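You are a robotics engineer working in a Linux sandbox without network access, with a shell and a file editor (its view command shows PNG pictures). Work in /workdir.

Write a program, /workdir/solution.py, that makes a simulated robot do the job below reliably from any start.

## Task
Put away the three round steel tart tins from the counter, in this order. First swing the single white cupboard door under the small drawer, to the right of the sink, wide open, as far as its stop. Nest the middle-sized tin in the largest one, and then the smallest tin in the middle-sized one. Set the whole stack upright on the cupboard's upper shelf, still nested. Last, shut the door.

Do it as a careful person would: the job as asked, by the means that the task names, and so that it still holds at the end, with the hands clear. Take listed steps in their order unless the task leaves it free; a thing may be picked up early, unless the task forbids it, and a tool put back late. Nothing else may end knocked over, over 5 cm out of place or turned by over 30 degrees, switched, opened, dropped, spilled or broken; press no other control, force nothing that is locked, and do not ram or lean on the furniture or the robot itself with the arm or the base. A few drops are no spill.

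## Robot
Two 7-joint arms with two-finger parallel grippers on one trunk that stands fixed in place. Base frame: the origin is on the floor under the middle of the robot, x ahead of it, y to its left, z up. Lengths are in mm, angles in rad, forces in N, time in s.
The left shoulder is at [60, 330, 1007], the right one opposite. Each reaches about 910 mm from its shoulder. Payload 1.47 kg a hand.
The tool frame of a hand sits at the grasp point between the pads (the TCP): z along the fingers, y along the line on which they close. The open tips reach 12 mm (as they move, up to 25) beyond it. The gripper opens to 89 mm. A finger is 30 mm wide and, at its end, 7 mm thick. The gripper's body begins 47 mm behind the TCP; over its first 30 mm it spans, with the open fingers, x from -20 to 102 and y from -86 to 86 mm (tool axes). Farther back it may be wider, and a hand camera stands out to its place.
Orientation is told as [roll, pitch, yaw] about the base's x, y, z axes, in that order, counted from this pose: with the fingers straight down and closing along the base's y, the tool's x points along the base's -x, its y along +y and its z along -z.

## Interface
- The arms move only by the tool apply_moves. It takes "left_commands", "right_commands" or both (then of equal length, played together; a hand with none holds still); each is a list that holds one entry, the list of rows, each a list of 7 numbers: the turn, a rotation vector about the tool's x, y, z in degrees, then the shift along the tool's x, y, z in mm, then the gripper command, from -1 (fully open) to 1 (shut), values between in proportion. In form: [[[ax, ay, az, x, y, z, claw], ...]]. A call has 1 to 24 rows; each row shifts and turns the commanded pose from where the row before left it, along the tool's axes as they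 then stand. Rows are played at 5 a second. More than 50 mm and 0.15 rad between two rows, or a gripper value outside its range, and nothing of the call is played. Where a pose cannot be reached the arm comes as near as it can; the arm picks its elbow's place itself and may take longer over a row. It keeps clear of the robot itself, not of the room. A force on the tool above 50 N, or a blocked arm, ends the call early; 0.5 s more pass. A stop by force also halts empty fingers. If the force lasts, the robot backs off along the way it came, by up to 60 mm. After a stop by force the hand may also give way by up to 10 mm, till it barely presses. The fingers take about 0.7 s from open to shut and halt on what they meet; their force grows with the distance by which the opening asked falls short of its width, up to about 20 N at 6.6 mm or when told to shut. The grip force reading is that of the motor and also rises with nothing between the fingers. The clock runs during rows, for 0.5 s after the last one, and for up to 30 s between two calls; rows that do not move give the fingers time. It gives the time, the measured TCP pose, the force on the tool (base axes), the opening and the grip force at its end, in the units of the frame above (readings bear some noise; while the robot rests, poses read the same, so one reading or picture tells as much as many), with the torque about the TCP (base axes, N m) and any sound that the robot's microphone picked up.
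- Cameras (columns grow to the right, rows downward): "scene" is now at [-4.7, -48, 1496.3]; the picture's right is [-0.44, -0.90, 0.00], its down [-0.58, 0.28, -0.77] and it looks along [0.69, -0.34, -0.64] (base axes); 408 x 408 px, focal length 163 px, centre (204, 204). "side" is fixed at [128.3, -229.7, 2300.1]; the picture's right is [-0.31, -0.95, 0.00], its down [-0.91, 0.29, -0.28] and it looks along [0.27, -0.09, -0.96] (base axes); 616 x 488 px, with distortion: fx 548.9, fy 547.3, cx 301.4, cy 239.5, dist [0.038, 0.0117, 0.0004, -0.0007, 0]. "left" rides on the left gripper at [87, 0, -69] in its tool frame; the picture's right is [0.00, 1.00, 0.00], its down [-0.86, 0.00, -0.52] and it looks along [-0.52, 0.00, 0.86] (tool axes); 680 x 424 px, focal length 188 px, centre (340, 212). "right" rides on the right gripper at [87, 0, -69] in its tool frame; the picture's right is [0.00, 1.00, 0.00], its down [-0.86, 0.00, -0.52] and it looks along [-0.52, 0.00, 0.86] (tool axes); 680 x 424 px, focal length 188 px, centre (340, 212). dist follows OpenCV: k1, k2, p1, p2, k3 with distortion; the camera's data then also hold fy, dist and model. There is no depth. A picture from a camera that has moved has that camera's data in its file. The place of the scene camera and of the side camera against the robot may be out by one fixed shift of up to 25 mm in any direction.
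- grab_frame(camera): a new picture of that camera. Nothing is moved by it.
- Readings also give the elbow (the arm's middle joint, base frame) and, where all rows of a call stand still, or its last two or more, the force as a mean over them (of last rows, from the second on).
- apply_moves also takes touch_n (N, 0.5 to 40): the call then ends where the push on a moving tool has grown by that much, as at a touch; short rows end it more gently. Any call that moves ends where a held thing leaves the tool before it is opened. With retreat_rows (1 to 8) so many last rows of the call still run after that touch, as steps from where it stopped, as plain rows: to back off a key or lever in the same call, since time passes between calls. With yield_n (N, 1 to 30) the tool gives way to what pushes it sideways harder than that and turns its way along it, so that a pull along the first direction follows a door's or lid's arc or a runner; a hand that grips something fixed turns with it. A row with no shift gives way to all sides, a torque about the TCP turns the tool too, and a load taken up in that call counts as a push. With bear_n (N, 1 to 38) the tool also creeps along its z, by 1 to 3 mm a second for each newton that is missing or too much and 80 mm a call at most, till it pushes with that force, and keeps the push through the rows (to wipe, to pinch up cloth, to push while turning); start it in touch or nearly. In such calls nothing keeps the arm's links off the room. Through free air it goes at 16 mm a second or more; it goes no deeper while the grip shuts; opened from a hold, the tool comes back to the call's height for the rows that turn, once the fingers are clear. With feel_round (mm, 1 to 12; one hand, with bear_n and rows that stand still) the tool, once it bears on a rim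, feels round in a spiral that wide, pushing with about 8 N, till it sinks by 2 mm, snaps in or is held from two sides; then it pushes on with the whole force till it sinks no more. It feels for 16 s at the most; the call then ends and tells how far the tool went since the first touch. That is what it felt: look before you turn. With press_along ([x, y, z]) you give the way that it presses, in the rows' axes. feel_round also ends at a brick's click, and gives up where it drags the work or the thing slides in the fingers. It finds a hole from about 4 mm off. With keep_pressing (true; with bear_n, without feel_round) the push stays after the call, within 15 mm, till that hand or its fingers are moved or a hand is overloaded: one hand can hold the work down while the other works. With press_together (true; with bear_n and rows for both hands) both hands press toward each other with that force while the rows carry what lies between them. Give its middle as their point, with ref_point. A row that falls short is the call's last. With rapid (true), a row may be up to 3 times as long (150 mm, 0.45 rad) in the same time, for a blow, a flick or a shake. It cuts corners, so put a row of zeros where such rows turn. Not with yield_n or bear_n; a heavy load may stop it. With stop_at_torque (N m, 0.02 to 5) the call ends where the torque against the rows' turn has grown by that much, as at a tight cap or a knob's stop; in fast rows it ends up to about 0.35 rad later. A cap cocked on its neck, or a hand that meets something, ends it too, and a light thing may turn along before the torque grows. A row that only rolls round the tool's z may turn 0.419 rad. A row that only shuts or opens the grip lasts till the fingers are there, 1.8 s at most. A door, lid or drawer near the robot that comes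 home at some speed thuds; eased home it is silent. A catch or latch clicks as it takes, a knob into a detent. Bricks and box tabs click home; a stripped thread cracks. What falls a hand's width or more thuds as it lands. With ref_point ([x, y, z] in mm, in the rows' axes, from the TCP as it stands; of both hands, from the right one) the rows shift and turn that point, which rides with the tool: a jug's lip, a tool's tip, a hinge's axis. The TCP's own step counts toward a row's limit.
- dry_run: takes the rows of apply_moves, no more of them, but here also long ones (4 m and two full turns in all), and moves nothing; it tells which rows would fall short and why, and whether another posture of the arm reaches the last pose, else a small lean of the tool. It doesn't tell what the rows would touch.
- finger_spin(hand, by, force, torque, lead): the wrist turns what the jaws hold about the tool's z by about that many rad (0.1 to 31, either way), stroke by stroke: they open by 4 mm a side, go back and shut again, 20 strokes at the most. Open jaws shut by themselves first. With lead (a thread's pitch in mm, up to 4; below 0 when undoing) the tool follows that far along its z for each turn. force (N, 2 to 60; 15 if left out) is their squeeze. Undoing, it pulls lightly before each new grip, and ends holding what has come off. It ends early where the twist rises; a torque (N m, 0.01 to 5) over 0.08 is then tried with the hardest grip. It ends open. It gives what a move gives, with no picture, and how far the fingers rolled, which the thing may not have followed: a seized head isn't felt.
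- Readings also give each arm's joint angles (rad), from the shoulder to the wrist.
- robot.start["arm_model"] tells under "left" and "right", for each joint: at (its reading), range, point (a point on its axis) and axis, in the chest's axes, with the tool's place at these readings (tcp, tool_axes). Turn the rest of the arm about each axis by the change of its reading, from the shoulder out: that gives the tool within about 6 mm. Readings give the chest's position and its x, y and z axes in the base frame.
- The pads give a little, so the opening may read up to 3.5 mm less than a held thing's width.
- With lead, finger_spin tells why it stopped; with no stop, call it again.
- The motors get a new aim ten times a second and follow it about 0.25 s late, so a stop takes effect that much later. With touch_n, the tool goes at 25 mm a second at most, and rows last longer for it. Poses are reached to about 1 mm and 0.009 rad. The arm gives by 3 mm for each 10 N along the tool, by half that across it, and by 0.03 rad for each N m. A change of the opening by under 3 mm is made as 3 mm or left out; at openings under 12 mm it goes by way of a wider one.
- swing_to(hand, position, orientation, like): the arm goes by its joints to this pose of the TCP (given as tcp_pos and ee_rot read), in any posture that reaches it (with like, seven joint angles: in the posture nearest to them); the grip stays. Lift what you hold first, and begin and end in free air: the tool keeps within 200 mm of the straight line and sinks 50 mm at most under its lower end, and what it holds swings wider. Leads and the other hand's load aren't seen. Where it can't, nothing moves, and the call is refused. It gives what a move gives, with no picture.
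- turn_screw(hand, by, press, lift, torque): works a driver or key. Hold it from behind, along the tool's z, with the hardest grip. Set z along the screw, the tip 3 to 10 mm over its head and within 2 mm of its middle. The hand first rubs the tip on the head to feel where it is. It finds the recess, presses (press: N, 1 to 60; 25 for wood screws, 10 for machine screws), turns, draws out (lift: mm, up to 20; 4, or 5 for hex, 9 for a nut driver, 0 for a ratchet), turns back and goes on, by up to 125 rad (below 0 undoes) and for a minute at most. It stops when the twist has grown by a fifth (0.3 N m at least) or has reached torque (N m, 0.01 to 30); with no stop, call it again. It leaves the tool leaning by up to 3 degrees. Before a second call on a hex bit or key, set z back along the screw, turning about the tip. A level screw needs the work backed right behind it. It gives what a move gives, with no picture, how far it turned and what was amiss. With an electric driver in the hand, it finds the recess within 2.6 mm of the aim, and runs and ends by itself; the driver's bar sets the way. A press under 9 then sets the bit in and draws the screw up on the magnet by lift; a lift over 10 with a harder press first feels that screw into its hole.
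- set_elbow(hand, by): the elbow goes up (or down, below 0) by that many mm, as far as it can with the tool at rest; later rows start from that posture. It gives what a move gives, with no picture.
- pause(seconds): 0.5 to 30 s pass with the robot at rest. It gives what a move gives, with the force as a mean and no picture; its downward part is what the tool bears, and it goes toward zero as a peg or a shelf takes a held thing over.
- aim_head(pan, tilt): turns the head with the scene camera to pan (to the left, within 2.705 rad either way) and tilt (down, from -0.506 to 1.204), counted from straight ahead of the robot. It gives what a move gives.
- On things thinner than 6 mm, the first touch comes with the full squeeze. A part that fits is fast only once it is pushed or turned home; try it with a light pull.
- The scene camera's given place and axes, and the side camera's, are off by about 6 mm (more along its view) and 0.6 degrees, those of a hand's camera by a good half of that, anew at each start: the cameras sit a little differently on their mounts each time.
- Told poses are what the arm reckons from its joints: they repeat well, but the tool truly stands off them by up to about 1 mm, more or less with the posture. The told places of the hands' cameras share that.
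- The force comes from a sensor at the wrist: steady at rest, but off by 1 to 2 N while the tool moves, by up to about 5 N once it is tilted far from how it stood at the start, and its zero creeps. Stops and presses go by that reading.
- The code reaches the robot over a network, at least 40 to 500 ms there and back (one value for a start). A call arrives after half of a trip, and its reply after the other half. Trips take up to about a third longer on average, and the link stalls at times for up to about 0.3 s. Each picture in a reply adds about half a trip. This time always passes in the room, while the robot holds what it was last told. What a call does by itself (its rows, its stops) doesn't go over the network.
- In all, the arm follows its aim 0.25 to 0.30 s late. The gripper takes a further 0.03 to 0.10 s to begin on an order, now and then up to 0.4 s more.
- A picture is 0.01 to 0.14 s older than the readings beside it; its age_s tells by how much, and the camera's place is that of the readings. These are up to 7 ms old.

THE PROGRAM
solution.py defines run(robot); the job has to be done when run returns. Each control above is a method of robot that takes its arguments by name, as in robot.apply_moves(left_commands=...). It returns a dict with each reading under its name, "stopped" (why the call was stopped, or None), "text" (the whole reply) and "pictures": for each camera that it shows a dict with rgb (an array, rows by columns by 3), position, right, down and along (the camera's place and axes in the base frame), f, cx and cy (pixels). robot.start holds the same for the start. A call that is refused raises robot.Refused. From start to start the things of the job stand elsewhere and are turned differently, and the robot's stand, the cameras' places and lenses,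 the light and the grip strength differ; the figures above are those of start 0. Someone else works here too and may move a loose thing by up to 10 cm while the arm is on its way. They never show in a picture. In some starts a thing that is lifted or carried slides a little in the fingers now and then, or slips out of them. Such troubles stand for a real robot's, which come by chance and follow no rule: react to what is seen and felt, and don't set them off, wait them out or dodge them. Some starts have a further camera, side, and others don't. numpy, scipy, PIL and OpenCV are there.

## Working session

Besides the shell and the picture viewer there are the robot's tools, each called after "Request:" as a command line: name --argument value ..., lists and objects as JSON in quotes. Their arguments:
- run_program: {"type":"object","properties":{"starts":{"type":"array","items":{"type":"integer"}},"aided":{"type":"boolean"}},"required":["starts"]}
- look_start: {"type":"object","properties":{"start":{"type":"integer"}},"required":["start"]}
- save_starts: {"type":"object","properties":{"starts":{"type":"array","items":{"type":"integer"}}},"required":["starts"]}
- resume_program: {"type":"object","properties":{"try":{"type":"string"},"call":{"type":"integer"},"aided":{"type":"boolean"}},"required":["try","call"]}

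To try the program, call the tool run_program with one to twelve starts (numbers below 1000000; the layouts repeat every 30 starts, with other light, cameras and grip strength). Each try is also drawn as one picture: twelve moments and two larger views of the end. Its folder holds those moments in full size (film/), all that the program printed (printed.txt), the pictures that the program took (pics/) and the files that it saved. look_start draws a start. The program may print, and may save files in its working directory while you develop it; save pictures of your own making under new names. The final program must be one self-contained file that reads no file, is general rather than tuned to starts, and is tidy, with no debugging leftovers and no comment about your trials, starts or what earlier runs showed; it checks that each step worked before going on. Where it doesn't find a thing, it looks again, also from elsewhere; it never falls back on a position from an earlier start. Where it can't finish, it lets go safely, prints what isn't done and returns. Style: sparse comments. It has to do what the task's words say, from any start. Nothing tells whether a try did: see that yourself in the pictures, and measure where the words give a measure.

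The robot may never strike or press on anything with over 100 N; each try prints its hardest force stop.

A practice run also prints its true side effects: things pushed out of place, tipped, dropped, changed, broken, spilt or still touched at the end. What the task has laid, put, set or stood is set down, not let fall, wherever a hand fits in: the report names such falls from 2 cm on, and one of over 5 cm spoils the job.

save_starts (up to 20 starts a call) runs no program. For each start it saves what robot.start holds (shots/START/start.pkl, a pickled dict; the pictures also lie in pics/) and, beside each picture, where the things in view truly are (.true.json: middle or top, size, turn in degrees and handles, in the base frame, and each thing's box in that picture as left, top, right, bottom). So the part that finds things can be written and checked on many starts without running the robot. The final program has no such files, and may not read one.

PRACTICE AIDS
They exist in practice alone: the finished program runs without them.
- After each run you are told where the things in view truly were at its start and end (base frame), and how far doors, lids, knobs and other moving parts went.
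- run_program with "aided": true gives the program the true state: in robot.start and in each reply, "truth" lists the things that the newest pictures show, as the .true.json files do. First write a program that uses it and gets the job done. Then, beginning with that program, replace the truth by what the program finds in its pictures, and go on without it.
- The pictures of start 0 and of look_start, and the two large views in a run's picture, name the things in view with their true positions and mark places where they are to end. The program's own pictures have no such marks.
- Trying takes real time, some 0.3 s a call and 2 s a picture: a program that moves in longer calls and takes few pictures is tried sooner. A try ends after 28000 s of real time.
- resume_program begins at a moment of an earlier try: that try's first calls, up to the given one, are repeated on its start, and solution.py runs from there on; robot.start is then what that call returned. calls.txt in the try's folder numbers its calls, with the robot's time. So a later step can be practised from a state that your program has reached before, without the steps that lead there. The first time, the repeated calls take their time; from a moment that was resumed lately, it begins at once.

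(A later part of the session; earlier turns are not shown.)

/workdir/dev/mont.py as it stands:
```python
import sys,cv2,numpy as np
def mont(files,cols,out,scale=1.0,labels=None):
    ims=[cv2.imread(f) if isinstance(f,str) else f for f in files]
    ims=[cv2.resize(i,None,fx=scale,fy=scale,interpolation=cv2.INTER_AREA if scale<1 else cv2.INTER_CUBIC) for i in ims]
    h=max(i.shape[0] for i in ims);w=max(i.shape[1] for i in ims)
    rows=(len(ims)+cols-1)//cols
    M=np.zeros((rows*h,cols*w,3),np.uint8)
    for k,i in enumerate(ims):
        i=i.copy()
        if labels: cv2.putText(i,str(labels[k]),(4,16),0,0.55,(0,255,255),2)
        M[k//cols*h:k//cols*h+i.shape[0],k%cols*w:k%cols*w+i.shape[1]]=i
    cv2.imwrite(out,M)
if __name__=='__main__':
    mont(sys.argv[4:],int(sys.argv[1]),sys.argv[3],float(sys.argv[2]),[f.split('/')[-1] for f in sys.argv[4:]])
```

View /workdir/view/a.png

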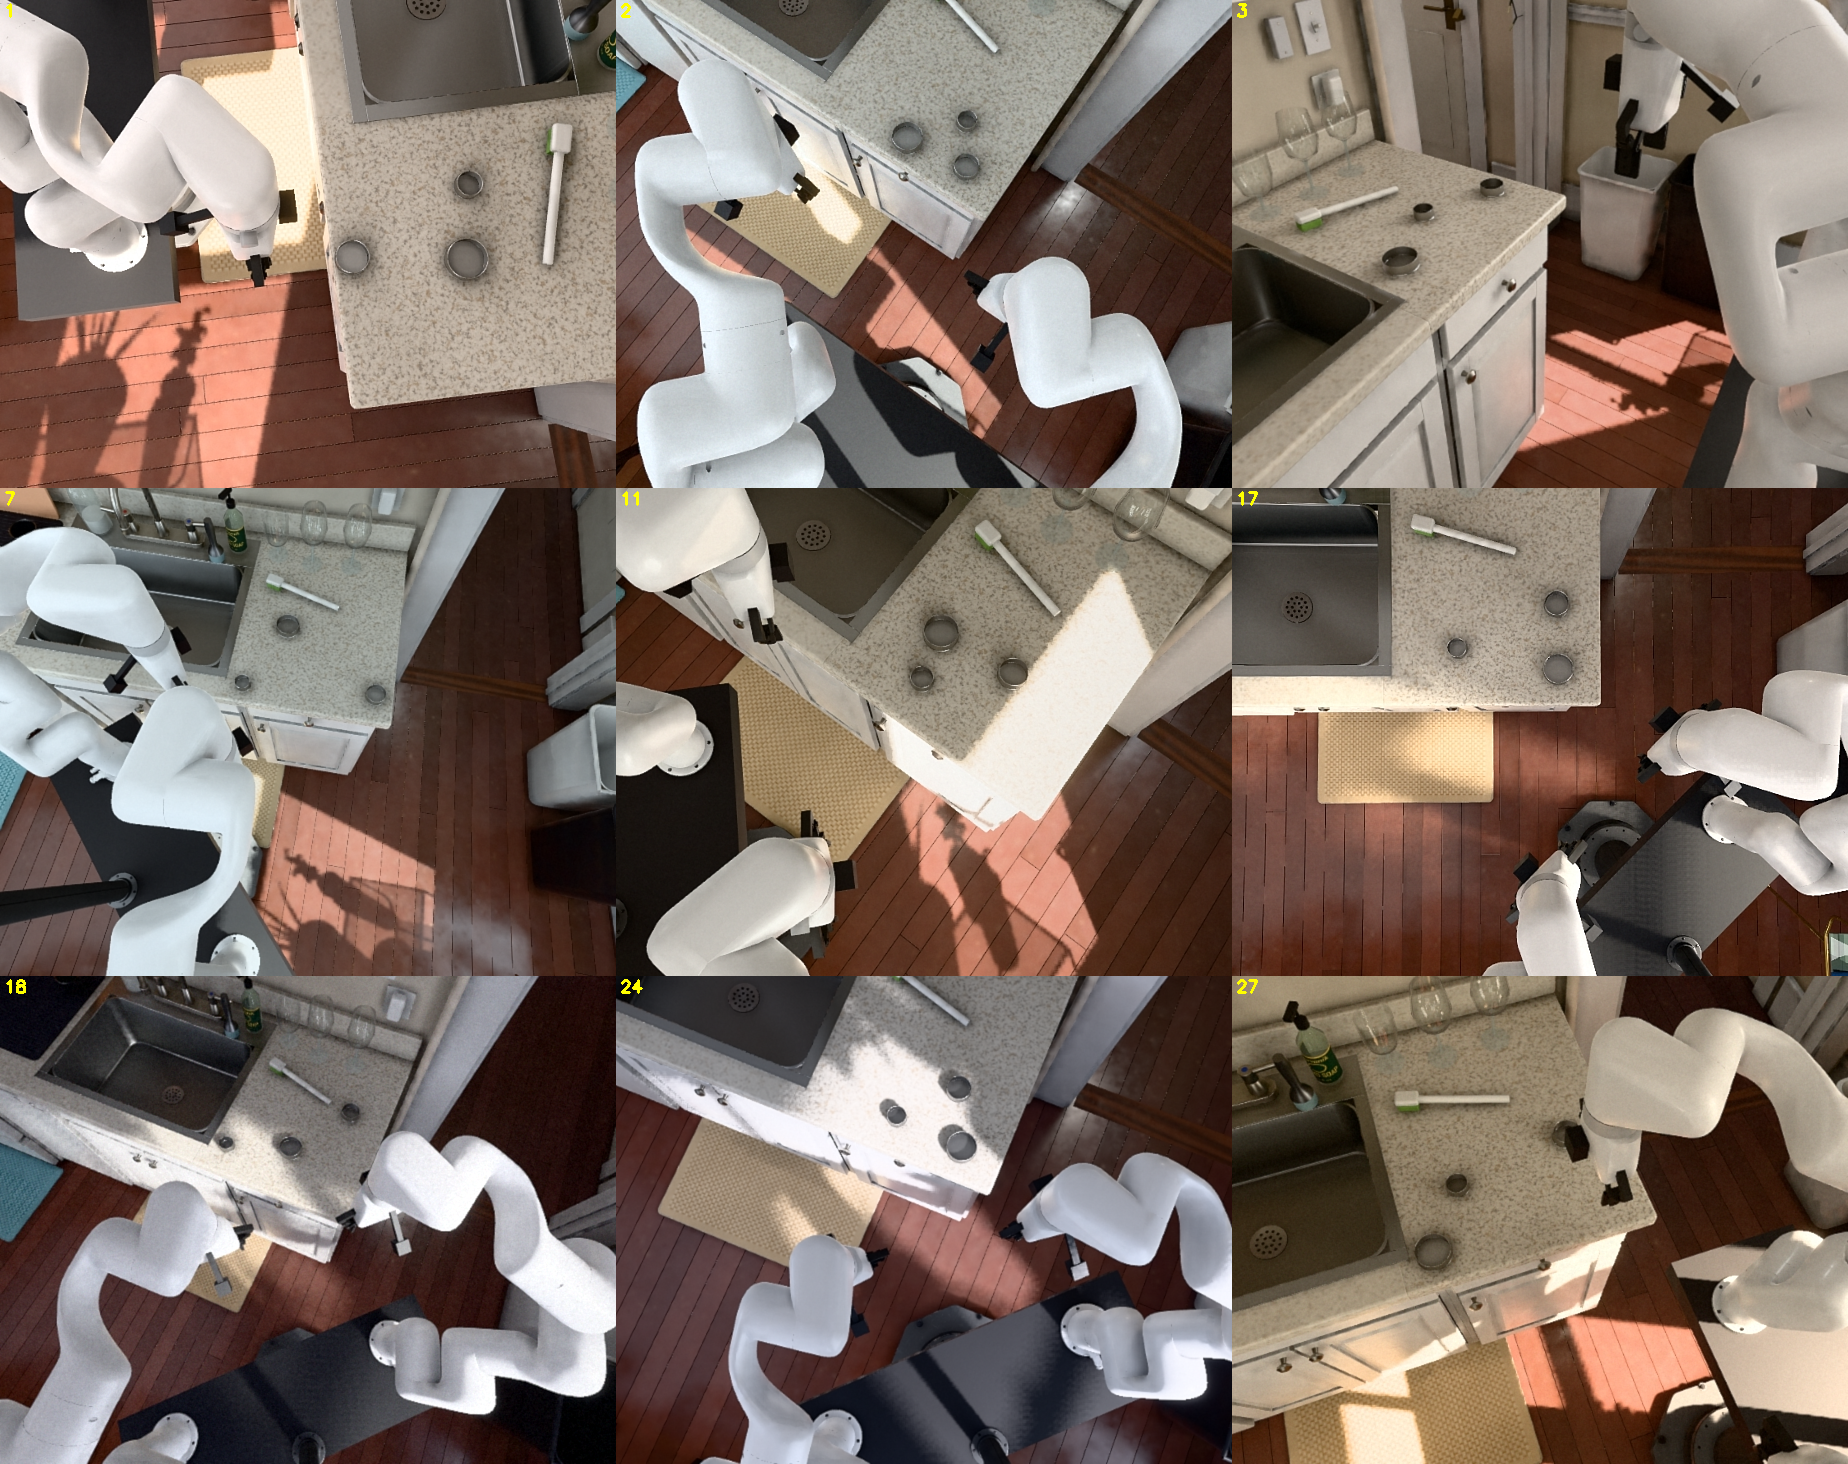

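View /workdir/view/b.png

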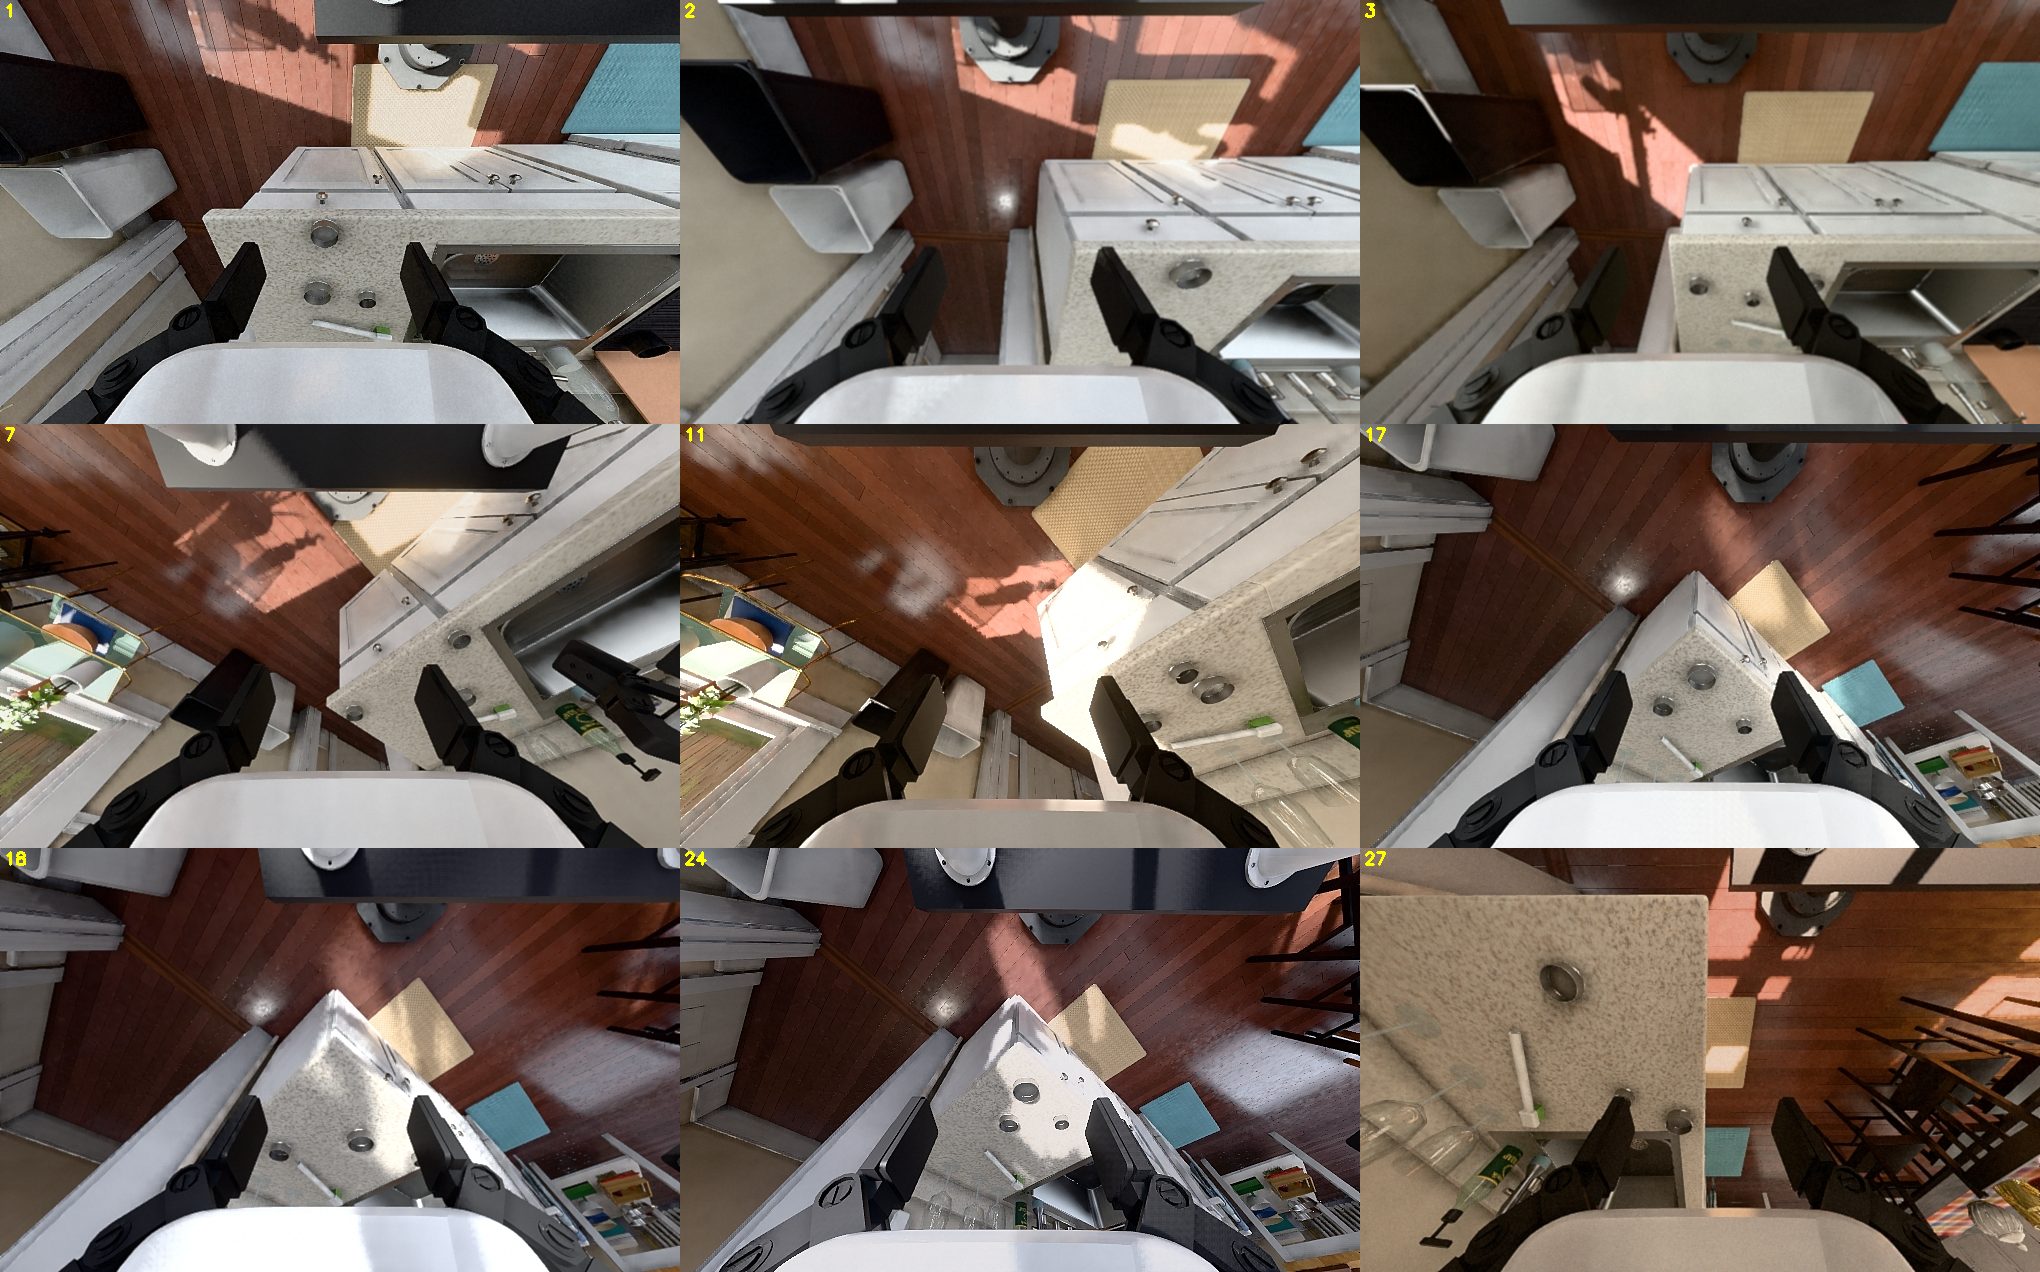

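```bash
cd /workdir; cat > dev/base.py <<'E'
import numpy as np, cv2, pickle
from scipy.spatial.transform import Rotation as Rot
np.set_printoptions(precision=2, suppress=True, linewidth=160)
R0 = np.diag([-1.0, 1.0, -1.0])
def rpy_to_R(a): return Rot.from_euler('xyz', a).as_matrix() @ R0
def R_to_rpy(R): return Rot.from_matrix(R @ R0).as_euler('xyz')
def Rz(a): return Rot.from_euler('z', a).as_matrix()
def tool_R(head, tilt, flip=False):
    """fingers point along heading `head`, `tilt` from straight down; camera on the far/top side unless flip"""
    R = Rz(head) @ Rot.from_euler('y', -tilt).as_matrix() @ np.diag([1.0, -1.0, -1.0])
    return R @ Rz(np.pi) if flip else R
class Arm:
    def __init__(s, robot, hand):
        s.r, s.h = robot, hand
        s.last = robot.start; s.claw = -1.0
    def take(s, rep):
        s.last = rep; return rep
    @property
    def p(s): return np.array(s.last[s.h + '_tcp_pos'], float)
    @property
    def R(s): return rpy_to_R(s.last[s.h + '_ee_rot'])
    @property
    def q(s): return np.array(s.last[s.h + '_joint angles'], float)
    def rows(s, poses, step=40, turn=0.13):
        p, R = s.p, s.R; out = []
        for P, Q in poses:
            rv = Rot.from_matrix(R.T @ Q).as_rotvec()
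            n = max(1, int(np.ceil(max(np.linalg.norm(P - p) / step, np.linalg.norm(rv) / turn))))
            d = (P - p) / n; dR = Rot.from_rotvec(rv / n).as_matrix()
            for i in range(n):
                out.append([*np.degrees(rv / n), *(R.T @ d), s.claw]); R = R @ dR
            p = np.array(P, float)
        return [[float(v) for v in r] for r in out]
    def play(s, rows, **kw):
        for i in range(0, len(rows), 24):
            rep = s.take(s.r.apply_moves(**{s.h + '_commands': [rows[i:i + 24]]}, **kw))
            if rep['stopped']: print('STOP', rep['stopped']); break
        return rep
    def go(s, P, Q=None, step=40, turn=0.13, **kw):
        return s.play(s.rows([(np.array(P, float), s.R if Q is None else Q)], step, turn), **kw)
    def grip(s, c):
        s.claw = c; return s.play([[0, 0, 0, 0, 0, 0, float(c)]])
    def swing(s, P, Q, like=None):
        kw = {} if like is None else {'like': [float(v) for v in like]}
        return s.take(s.r.swing_to(hand=s.h, position=[float(v) for v in P], orientation=[float(v) for v in R_to_rpy(Q)], **kw))
    def say(s, tag):
        l = s.last; h = s.h
        print(tag, 't', l['time_s'], 'p', s.p, 'rot', l[h + '_ee_rot'], 'F', l[h + '_ft_force'], 'M', l[h + '_moment'], 'op', l[h + '_opening'], 'gf', l[h + '_gripper_force'], 'q', s.q, 'el', l[h + '_elbow'])
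def door_frame(truth):
    d = [t for t in truth if 'door' in t['name']][0]
    p = np.array(d['pivot']); h = np.array(d['handles'][0])
    th = np.arctan2(h[1] - p[1], h[0] - p[0]) - np.arctan2(360, -23) - np.radians(d['now'])
    th = np.round(th / np.radians(45)) * np.radians(45)
    return np.array([p[0], p[1], 0.0]), th
E
cat > dev/e1.py <<'E'
def run(robot):
    print(type(robot.start['truth']), robot.start['truth'])
    T = robot.start['truth']
    if isinstance(T, dict): T = T['things']
    O, th = door_frame(T)
    K = lambda x, y, z: O + Rz(th) @ np.array([x, y, z], float)
    a = Arm(robot, 'right'); b = Arm(robot, 'left')
    rep = b.swing([350, 450, 1200], tool_R(0, 0)); print(rep['text']); print(rep.keys())
    a.last = rep
    rep = a.swing([400, -200, 1150], tool_R(0, 0)); a.say('flip')
    tins = sorted([t for t in T if 'tart' in t['name']], key=lambda t: -t['size'][0])
    c = np.array(tins[0]['centre'])
    rep = a.go(c + [0, 0, 120], tool_R(0, 0)); a.say('above'); print(rep['text']); print(rep.keys(), list(rep['pictures']))
    rep = robot.grab_frame(camera='right'); print(rep['text']); print(rep.keys(), list(rep['pictures']))
    a.go(c + [0, 0, 50], tool_R(0, 0)); a.say('above'); robot.grab_frame(camera='right')
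    a.go(c + [0, 0, 50], tool_R(0, 0.8)); a.say('tilt'); robot.grab_frame(camera='right')
    a.go(c + [-90, 0, 50], tool_R(0, 1.2)); a.say('tilt'); robot.grab_frame(camera='right')
    a.go(c + [-90, 0, 150], tool_R(0, 0.3))
    a.go(K(-200, 200, 1050), tool_R(0.5, 0.6)); a.say('back'); robot.grab_frame(camera='right')
    a.go(K(-150, 300, 800), tool_R(0.5, 0.9)); a.say('low'); robot.grab_frame(camera='right')
    a.go(K(-90, 360, 700), tool_R(0.2, 1.0)); a.say('low'); robot.grab_frame(camera='right')
E
cat dev/base.py dev/e1.py > solution.py
```

```text
(no output)
```

Request:
run_program --starts '[6]' --aided true

```text
start 6: the program ran to its end; ended at 26 s after 17 calls; force stops 0; side effects: none; picture: runs/003_start6/film.png
truly, at the start (base frame, mm): pan cabinet door middle [608.0, -64.0, 413.0], turned to 0.0 degrees (shut 0.0, open 105.0); tart mold middle [719.0, 49.0, 926.0], turned 129.0 degrees; tart mold middle [761.0, -219.0, 926.0], turned 59.0 degrees; tart mold middle [824.0, 33.0, 926.0], turned 61.0 degrees
truly, at the end (base frame, mm): pan cabinet door middle [608.0, -64.0, 413.0], turned to 0.0 degrees (shut 0.0, open 105.0); tart mold middle [719.0, 49.0, 926.0], turned 129.0 degrees; tart mold middle [761.0, -219.0, 926.0], turned 59.0 degrees; tart mold middle [824.0, 33.0, 926.0], turned 61.0 degrees; cutlery drawer middle [786.0, -62.0, 778.0], slid to 0.0 (shut 0.0, open 359.0); right sink cabinet door middle [608.0, 335.0, 416.0], turned to 0.0 degrees (shut 0.0, open 105.0)
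truly, parts that move: pan cabinet door turns from 0 (shut) to 105 (open) degrees: 0 at the start, 0 to 0 on the way, 0 at the end; cutlery drawer slides from 0 (shut) to 359 (open) mm: 0 at the start, 0 to 0 on the way, 0 at the end; right sink cabinet door turns from 0 (shut) to 105 (open) degrees: 0 at the start, 0 to 0 on the way, 0 at the end
.0]
left_opening: 88.8
left_gripper_force: 0.0
left_joint angles: [-0.963, -0.49, 0.36, 1.782, 0.175, 1.82, -0.6]
left_elbow: [21.0, 242.1, 1288.9]
right_tcp_pos: [698.4, -215.1, 1064.3]
right_ee_rot: [-0.002, 0.002, 3.14]
right_ft_force: [-0.1, 0.0, 0.0]
right_moment: [0.0, -0.03, 0.0]
right_opening: 88.8
right_gripper_force: 0.1
right_joint angles: [-2.798, -0.991, 2.164, 0.363, 0.834, 1.923, 0.028]
right_elbow: [321.1, -283.1, 1143.1]
right hand out of reach, approached as far as the arm can: row 9 (row 9: the arm is stretched; short by 27.0 mm and 0.0 rad)
right joints allow a turn about the tool's z of: [2.967, -3.142]
chest position: [-0.2, -0.1, 1006.8]
chest axes: [[1.0, -0.0001, 0.0], [0.0001, 1.0, 0.0], [0.0, 0.0, 1.0]]
head pan, tilt: [-0.192, 0.97]
dict_keys(['stopped', 'text', 'time_s', 'left_tcp_pos', 'left_ee_rot', 'left_ft_force', 'left_moment', 'left_opening', 'left_gripper_force', 'left_joint angles', 'left_elbow', 'right_tcp_pos', 'right_ee_rot', 'right_ft_force', 'right_moment', 'right_opening', 'right_gripper_force', 'right_joint angles', 'right_elbow', 'right hand out of reach, approached as far as the arm can', "right joints allow a turn about the tool's z of", 'chest position', 'chest axes', 'head pan, tilt', 'truth', 'pictures']) []
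taken
dict_keys(['stopped', 'text', 'taken', 'truth', 'pictures']) ['right']
above t 10.1 p [ 710.3 -216.9 1043.3] rot [-0.005, 0.003, -3.142] F [0.0, -0.1, 0.1] M [0.02, 0.01, 0.0] op 88.8 gf 0.0 q [-2.81 -1.02  2.22  0.37  0.79  1.87  0.03] el [325.0, -282.9, 1134.0]
tilt t 12.4 p [ 761.2 -219.3  976.8] rot [0.0, 0.8, -3.138] F [0.5, 0.1, 0.1] M [-0.01, 0.04, -0.01] op 88.8 gf 0.1 q [-2.08 -0.73  2.12  1.73  1.14  0.33 -0.56] el [204.0, -163.9, 1207.0]
tilt t 14.9 p [ 671.  -218.6  974.8] rot [-0.003, 1.204, 3.138] F [0.1, 0.1, -0.2] M [-0.01, -0.04, -0.01] op 88.8 gf 0.1 q [-1.59 -0.89  1.73  2.08  2.7   0.32 -1.83] el [115.1, -98.0, 1185.0]
back t 20.5 p [ 400.1  -58.1 1049.8] rot [-0.009, 0.602, -2.644] F [0.1, 0.3, -0.1] M [-0.03, 0.0, -0.02] op 88.8 gf 0.1 q [-0.52 -1.09  0.93  2.46  1.11  1.03 -0.59] el [-131.1, -171.9, 1171.8]
low t 22.6 p [451.1  41.9 799.5] rot [0.01, 0.902, -2.634] F [-0.2, 0.3, 0.1] M [-0.03, 0.0, -0.04] op 88.8 gf 0.0 q [-0.86 -1.38  1.87  2.31  2.46  0.54 -1.09] el [-91.9, -77.0, 1045.8]
low t 25.4 p [509.5 100.6 701.4] rot [-0.005, 1.0, -2.944] F [0.1, 0.1, -0.3] M [-0.01, -0.04, -0.01] op 88.8 gf 0.0 q [-1.3  -1.5   2.18  1.59  2.65 -0.08 -1.1 ] el [24.0, -35.1, 996.9]
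```

```bash
cd /workdir; ls runs/003_start6 runs/003_start6/*/; head -c 3500 runs/003_start6/printed.txt; cat runs/003_start6/calls.txt | cut -c1-200; python3 dev/mont.py 3 1 view/a.png runs/003_start6/pics/*right.png
```

```text
runs/003_start6:
calls.txt
film
film.png
pics
printed.txt
solution.py

runs/003_start6/film/:
00_0s.png
01_0s.png
02_6s.png
03_6s.png
04_12s.png
05_12s.png
06_18s.png
07_18s.png
08_23s.png
09_23s.png
10_26s.png
11_26s.png

runs/003_start6/pics/:
000_left.json
000_left.png
000_right.json
000_right.png
000_scene.json
000_scene.png
000_side.json
000_side.png
005_right.json
005_right.png
007_right.json
007_right.png
010_right.json
010_right.png
012_right.json
012_right.png
016_right.json
016_right.png
019_right.json
019_right.png
021_right.json
021_right.png
<class 'list'> [{'name': 'pan cabinet door', 'centre': [608.0, -64.0, 413.0], 'handles': [[577.0, 102.0, 660.0]], 'moves': 'turns', 'axis': [0.0, 0.0, 1.0], 'pivot': [600.0, -258.0, 125.0], 'now': 0.0, 'shut_open': [0.0, 105.0]}, {'name': 'tart mold', 'centre': [719.0, 49.0, 926.0], 'size': [56.0, 56.0, 22.0], 'yaw': 129.0, 'tilt': 0, 'foot_top_z': [915.0, 937.0]}, {'name': 'tart mold', 'centre': [761.0, -219.0, 926.0], 'size': [68.0, 68.0, 22.0], 'yaw': 59.0, 'tilt': 0, 'foot_top_z': [915.0, 937.0]}, {'name': 'tart mold', 'centre': [824.0, 33.0, 926.0], 'size': [44.0, 44.0, 22.0], 'yaw': 61.0, 'tilt': 0, 'foot_top_z': [915.0, 937.0]}]
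time_s: 2.9
left_tcp_pos: [350.5, 450.1, 1200.2]
left_ee_rot: [0.003, 0.002, -3.14]
left_ft_force: [-0.2, -0.1, 0.1]
left_moment: [0.01, -0.03, 0.01]
left_opening: 88.8
left_gripper_force: 0.1
left_joint angles: [-0.965, -0.489, 0.361, 1.78, 0.176, 1.82, -0.599]
left_elbow: [22.1, 242.1, 1289.0]
right_tcp_pos: [332.1, -207.6, 1169.6]
right_ee_rot: [0.0, 0.0, 0.0]
right_ft_force: [0.1, 0.0, -0.1]
right_moment: [-0.01, 0.01, 0.0]
right_opening: 88.8
right_gripper_force: 0.0
right_joint angles: [1.175, -0.63, -0.445, 1.936, -0.262, 1.78, -2.391]
right_elbow: [29.1, -461.9, 1272.1]
chest position: [-0.2, -0.1, 1006.8]
chest axes: [[1.0, 0.0, 0.0], [0.0, 1.0, 0.0], [0.0, 0.0, 1.0]]
head pan, tilt: [-0.192, 0.97]
dict_keys(['stopped', 'text', 'time_s', 'left_tcp_pos', 'left_ee_rot', 'left_ft_force', 'left_moment', 'left_opening', 'left_gripper_force', 'left_joint angles', 'left_elbow', 'right_tcp_pos', 'right_ee_rot', 'right_ft_force', 'right_moment', 'right_opening', 'right_gripper_force', 'right_joint angles', 'right_elbow', 'chest position', 'chest axes', 'head pan, tilt', 'truth', 'pictures'])
flip t 6.2 p [ 400.4 -199.9 1150. ] rot [0.003, -0.002, 3.14] F [-0.2, 0.1, 0.2] M [-0.01, -0.03, -0.01] op 88.8 gf 0.1 q [-1.   -0.7   0.84  1.82  0.52  1.8  -0.17] el [6.1, -172.0, 1253.0]
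above t 8.9 p [ 698.4 -215.1 1064.3] rot [-0.002, 0.002, 3.14] F [-0.1, 0.0, 0.0] M [0.0, -0.03, 0.0] op 88.8 gf 0.1 q [-2.8  -0.99  2.16  0.36  0.83  1.92  0.03] el [321.1, -283.1, 1143.1]
time_s: 8.9
left_tcp_pos: [349.9, 450.0, 1200.2]
left_ee_rot: [0.003, 0.002, 3.141]
left_ft_force: [-0.3, -0.1, 0.1]
left_moment: [0.0, -0.04, 0.0]
left_opening: 88.8
left_gripper_force: 0.0
left_joint angles: [-0.963, -0.49, 0.36, 1.782, 0.175, 1.82, -0.6]
left_elbow: [21.0, 242.1, 1288.9]
right_tcp_pos: [698.4, -215.1, 1064.3]
right_ee_rot: [-0.002, 0.002, 3.14]
right_ft_force: [-0.1, 0.0, 0.0]
right_moment: [0.0, -0.03, 0.0]
right_opening: 88.8
right_gripper_force: 0.1
right_joint angles: [-2.798, -0.991, 2.164, 0.363, 0.834, 1.923, 0.028]
right_elbow: [321.1, -283.1, 1143.1]
right hand out of reach, approached as far as the arm can: row 9 (row 9: the arm is stretched; short by 27.0 mm and 0.0 rad)
right joints allow a turn about the tool's z of: [2.967, -3.142]
chest position: [-0.2, -0.1, 1006.8]
chest axes: [[1.0, -0.0001, 0.0], [0.0001, 1.0, 0.0], [0.0, 0.0, 1.0]]
head pan, tilt: [-0.192, 0.97]
dict_keys(['stopped', 'text', 'time_s', 'left_tcp_pos', 'left_ee_rot', 'left_ft_force', 'left_moment', 'left_opening', 'left_gripper_force', 'left_joint angles', 'left_elbow', 'right_tcp_pos', 'right_ee_rot', 'right_ft_force', 'right_moment', 'right_opening', 'right_gripper_force', 'right_joint angles', 'right_elbow', 'right hand out of reach, approached as far as the arm can', "right joints allow a turn about the tool's z of", 'chest position', '1 2.9 s swing_to
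2 6.2 s swing_to
3 8.9 s apply_moves
4 9.0 s grab_frame
5 10.1 s apply_moves
6 10.2 s grab_frame
7 12.4 s apply_moves
8 12.5 s grab_frame
9 14.9 s apply_moves
10 14.9 s grab_frame
11 17.5 s apply_moves
12 20.5 s apply_moves
13 20.5 s grab_frame
14 22.6 s apply_moves
15 22.6 s grab_frame
16 25.4 s apply_moves
17 25.5 s grab_frame
```

View /workdir/view/a.png

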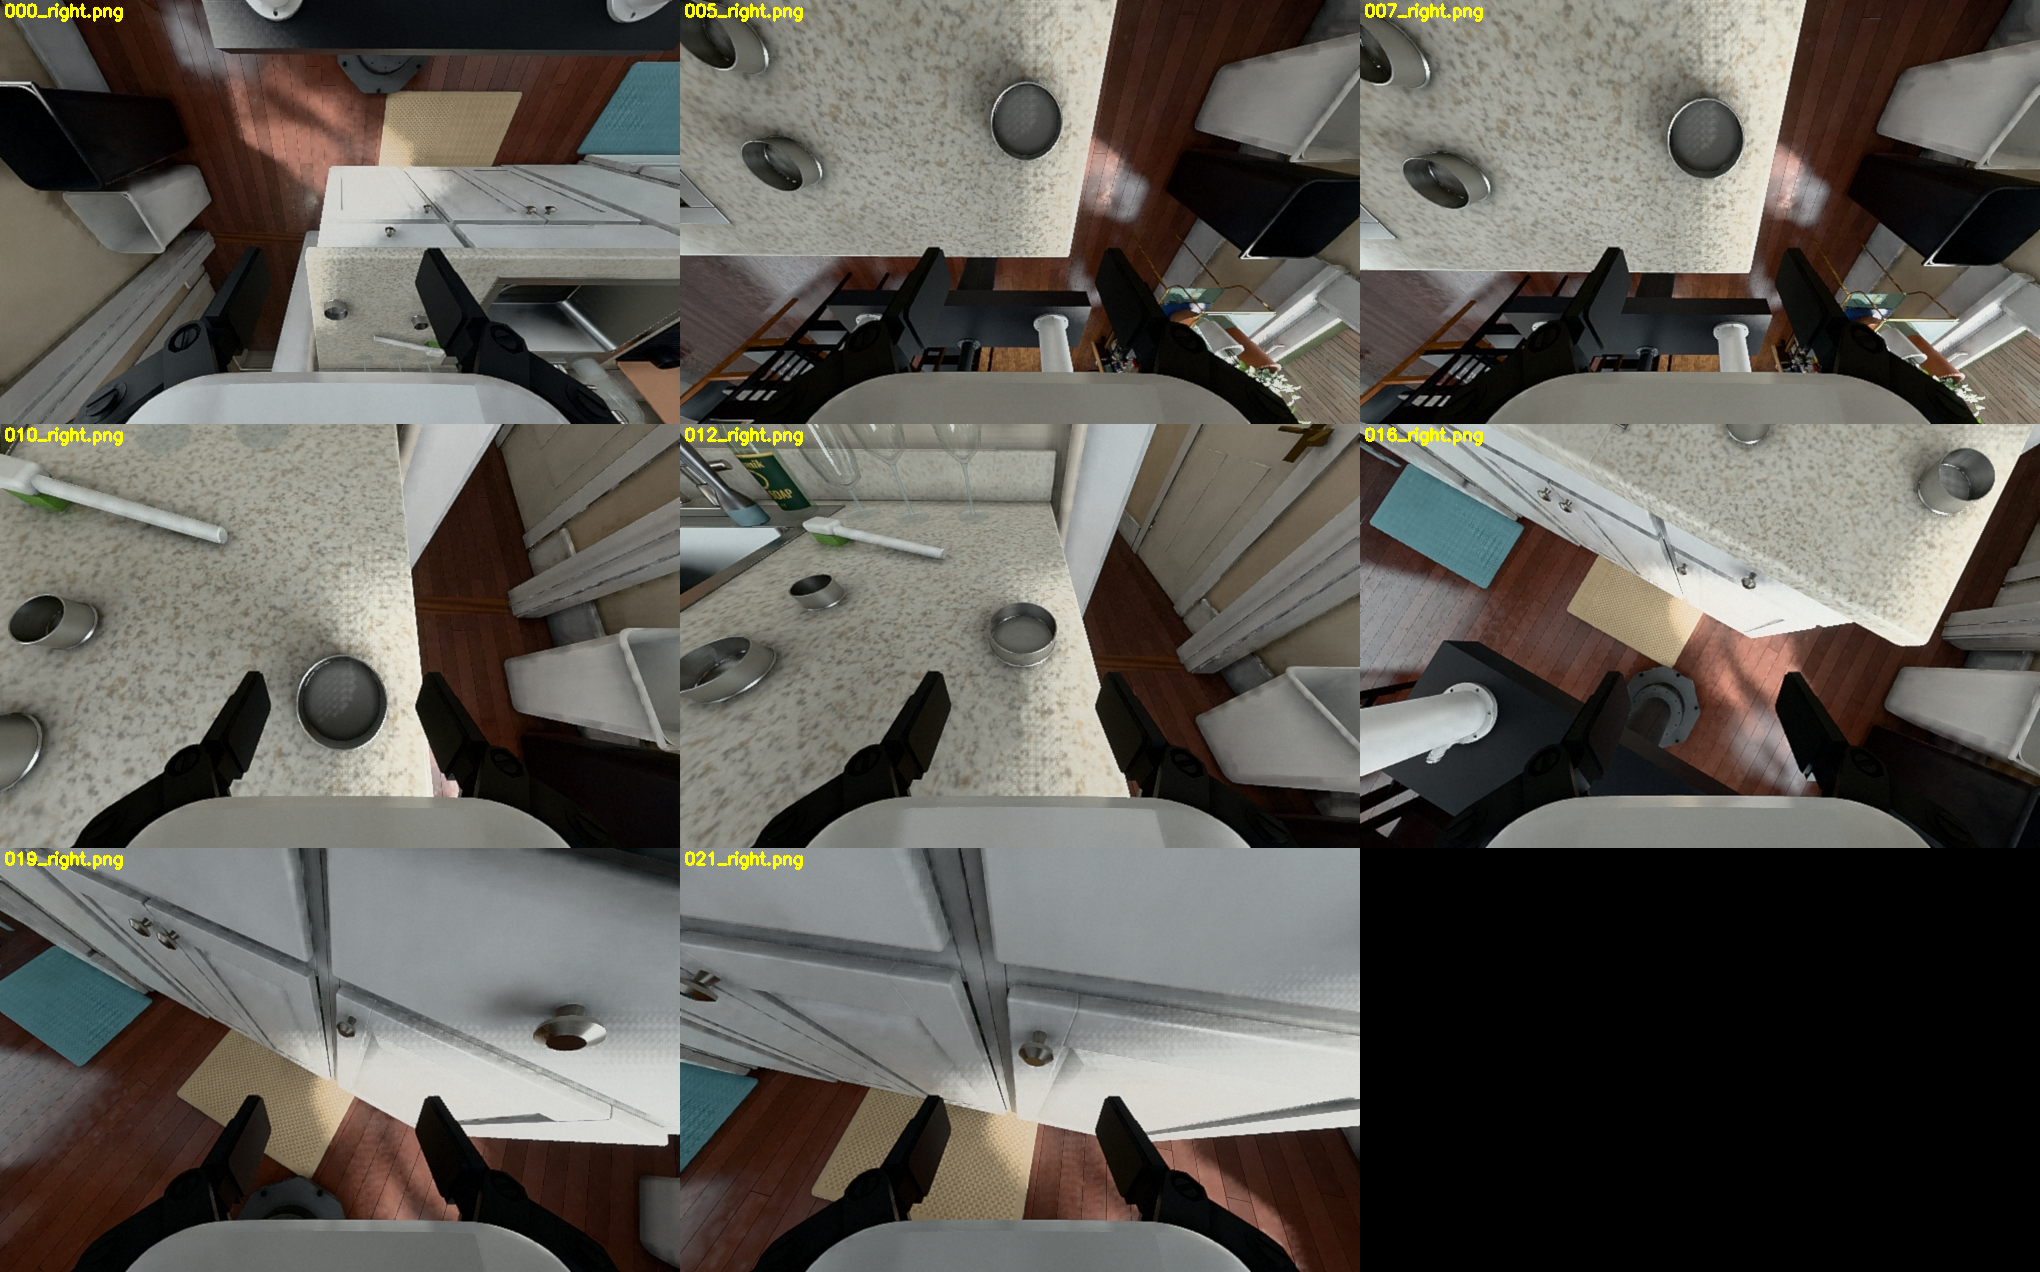

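View /workdir/runs/003_start6/film.png

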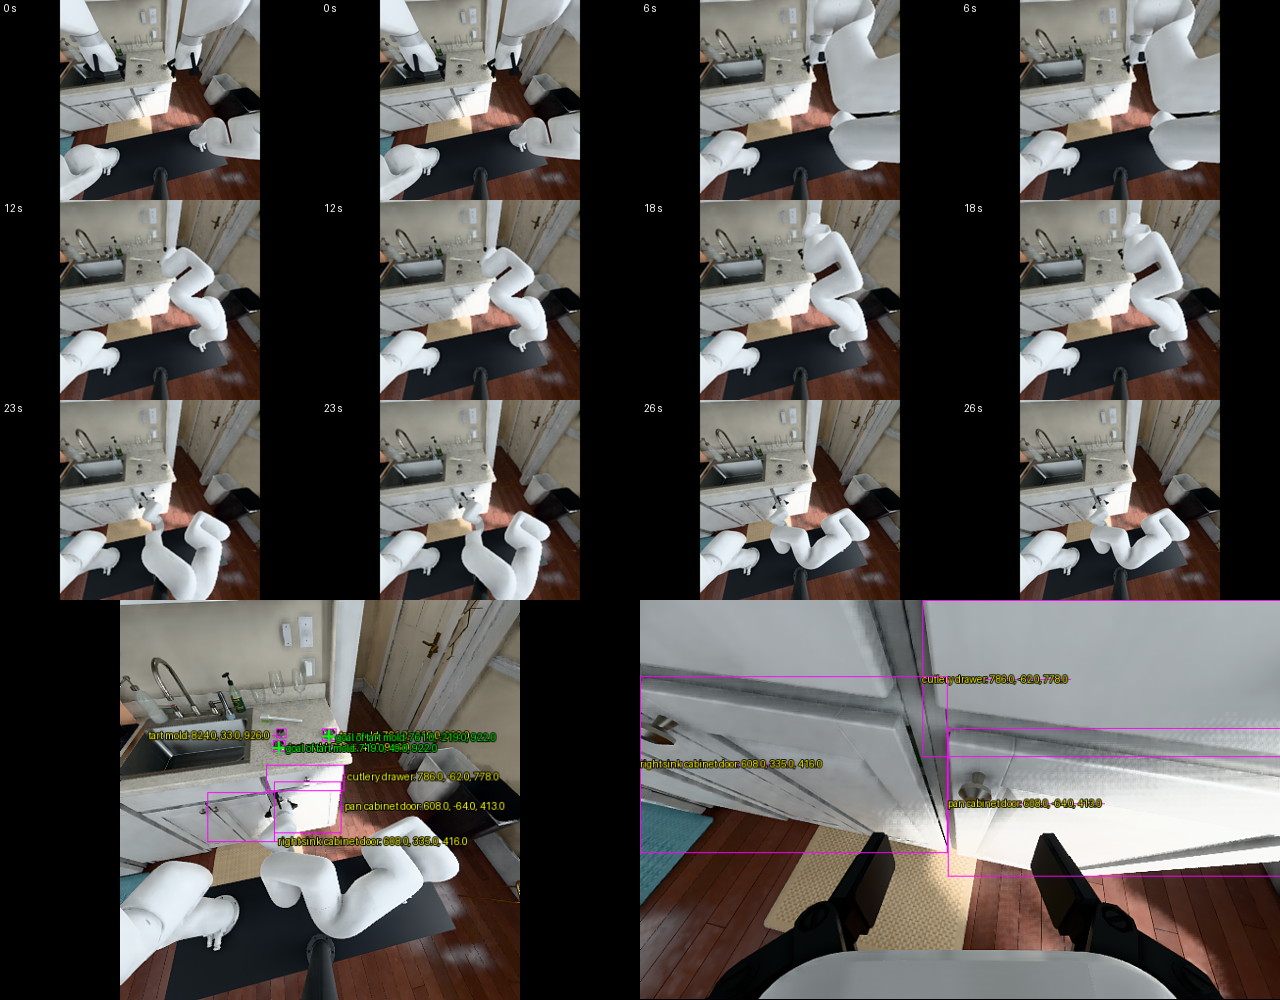

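```bash
cd /workdir; cat > dev/util.py <<'E'
import json,cv2,numpy as np,pickle,glob,sys
sys.path.insert(0,'/workdir/dev')
from mont import mont
from base import *
def loadpic(f):
    d=json.load(open(f[:-4]+'.json'))
    for k in ('position','right','down','along'): d[k]=np.array(d[k])
    if 'dist' in d: d['dist']=np.array(d['dist'])
    d['rgb']=cv2.imread(f)[:,:,::-1].copy(); return d
def proj(c,P):
    d=np.asarray(P,float)-c['position']; z=d@c['along']; x=d@c['right']/z; y=d@c['down']/z
    if 'dist' in c:
        k1,k2,p1,p2,k3=c['dist']; r=x*x+y*y; g=1+k1*r+k2*r*r+k3*r**3
        x,y=x*g+2*p1*x*y+p2*(r+2*x*x),y*g+p1*(r+2*y*y)+2*p2*x*y
    return np.stack([c['cx']+c['f']*x,c['cy']+c.get('fy',c['f'])*y],-1),z
def ray(c,u,v):
    r=c['along']+c['right']*(u-c['cx'])/c['f']+c['down']*(v-c['cy'])/c['f']; return r/np.linalg.norm(r)
def ortho(c,O,U,V,nu,nv):
    """image[v,u] = world O+u*U+v*V"""
    u,v=np.meshgrid(np.arange(nu),np.arange(nv))
    P=np.asarray(O,float)+u[...,None]*np.asarray(U,float)+v[...,None]*np.asarray(V,float)
    px,z=proj(c,P); px[z<=1]=-100
    return cv2.remap(c['rgb'],(px[...,0]-.5).astype('f4'),(px[...,1]-.5).astype('f4'),cv2.INTER_CUBIC)
def truth(s):
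    th={}
    for f in glob.glob(f'/workdir/shots/{s}/pics/*.true.json'):
        for t in json.load(open(f))['things']: th[(t['name'],tuple(t['centre']))]=t
    return list(th.values())
def frame(s):
    return door_frame([t for t in truth(s) if t['name']!='right sink cabinet door'])
def start(s): return pickle.load(open(f'/workdir/shots/{s}/start.pkl','rb'))
def bgr(i): return np.ascontiguousarray(i[:,:,::-1])
E
cat > /tmp/z.py <<'E'
from util import *
R='runs/003_start6/pics/'
cr=lambda f,x,y,h:cv2.resize(cv2.imread(R+f)[y-h:y+h,x-h:x+h],(480,480),interpolation=cv2.INTER_CUBIC)
mont([cr('010_right.png',341,280,60),cr('012_right.png',343,210,50),cr('010_right.png',60,198,55),cr('021_right.png',355,200,40),cr('019_right.png',568,180,50),cr('005_right.png',346,120,50)],3,'view/a.png')
ims=[]
for s in range(30):
    O,th=frame(s); M=Rz(th)
    for t in truth(s):
        if 'tart' in t['name']: ims.append((M.T@(np.array(t['centre'])-O))[:2])
ims=np.array(ims); print(ims.min(0),ims.max(0))
for s in range(30):
    O,th=frame(s); M=Rz(th); print(s,np.degrees(th),'robot in K',M.T@(-O), [ (M.T@(np.array(t['centre'])-O))[:2].round() for t in sorted([t for t in truth(s) if 'tart' in t['name']],key=lambda t:-t['size'][0])])
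out=[]
for s in (0,17,27,7):
    O,th=frame(s); M=Rz(th); d=start(s)
    c=d['pictures']['side']
    im=bgr(ortho(c,O+M@[700,1000,915],M@[0,-2,0],M@[-2,0,0],600,450))
    for x in range(-100,700,100): cv2.line(im,(0,(700-x)//2),(600,(700-x)//2),(0,255,0) if x else (0,0,255),1)
    for y in range(-100,1000,100): cv2.line(im,((1000-y)//2,0),((1000-y)//2,450),(0,255,0) if y else (0,0,255),1)
    out.append(im)
mont(out,2,'view/b.png',1.3)
E
PYTHONPATH=dev python3 /tmp/z.py
```

```text
Traceback (most recent call last):
  File "/tmp/z.py", line 1, in <module>
    from util import *
  File "/workdir/dev/util.py", line 1, in <module>
    import json,cv2,numpy as np,pickle,glob,sys
ModuleNotFoundError: No module named 'cv2'
```

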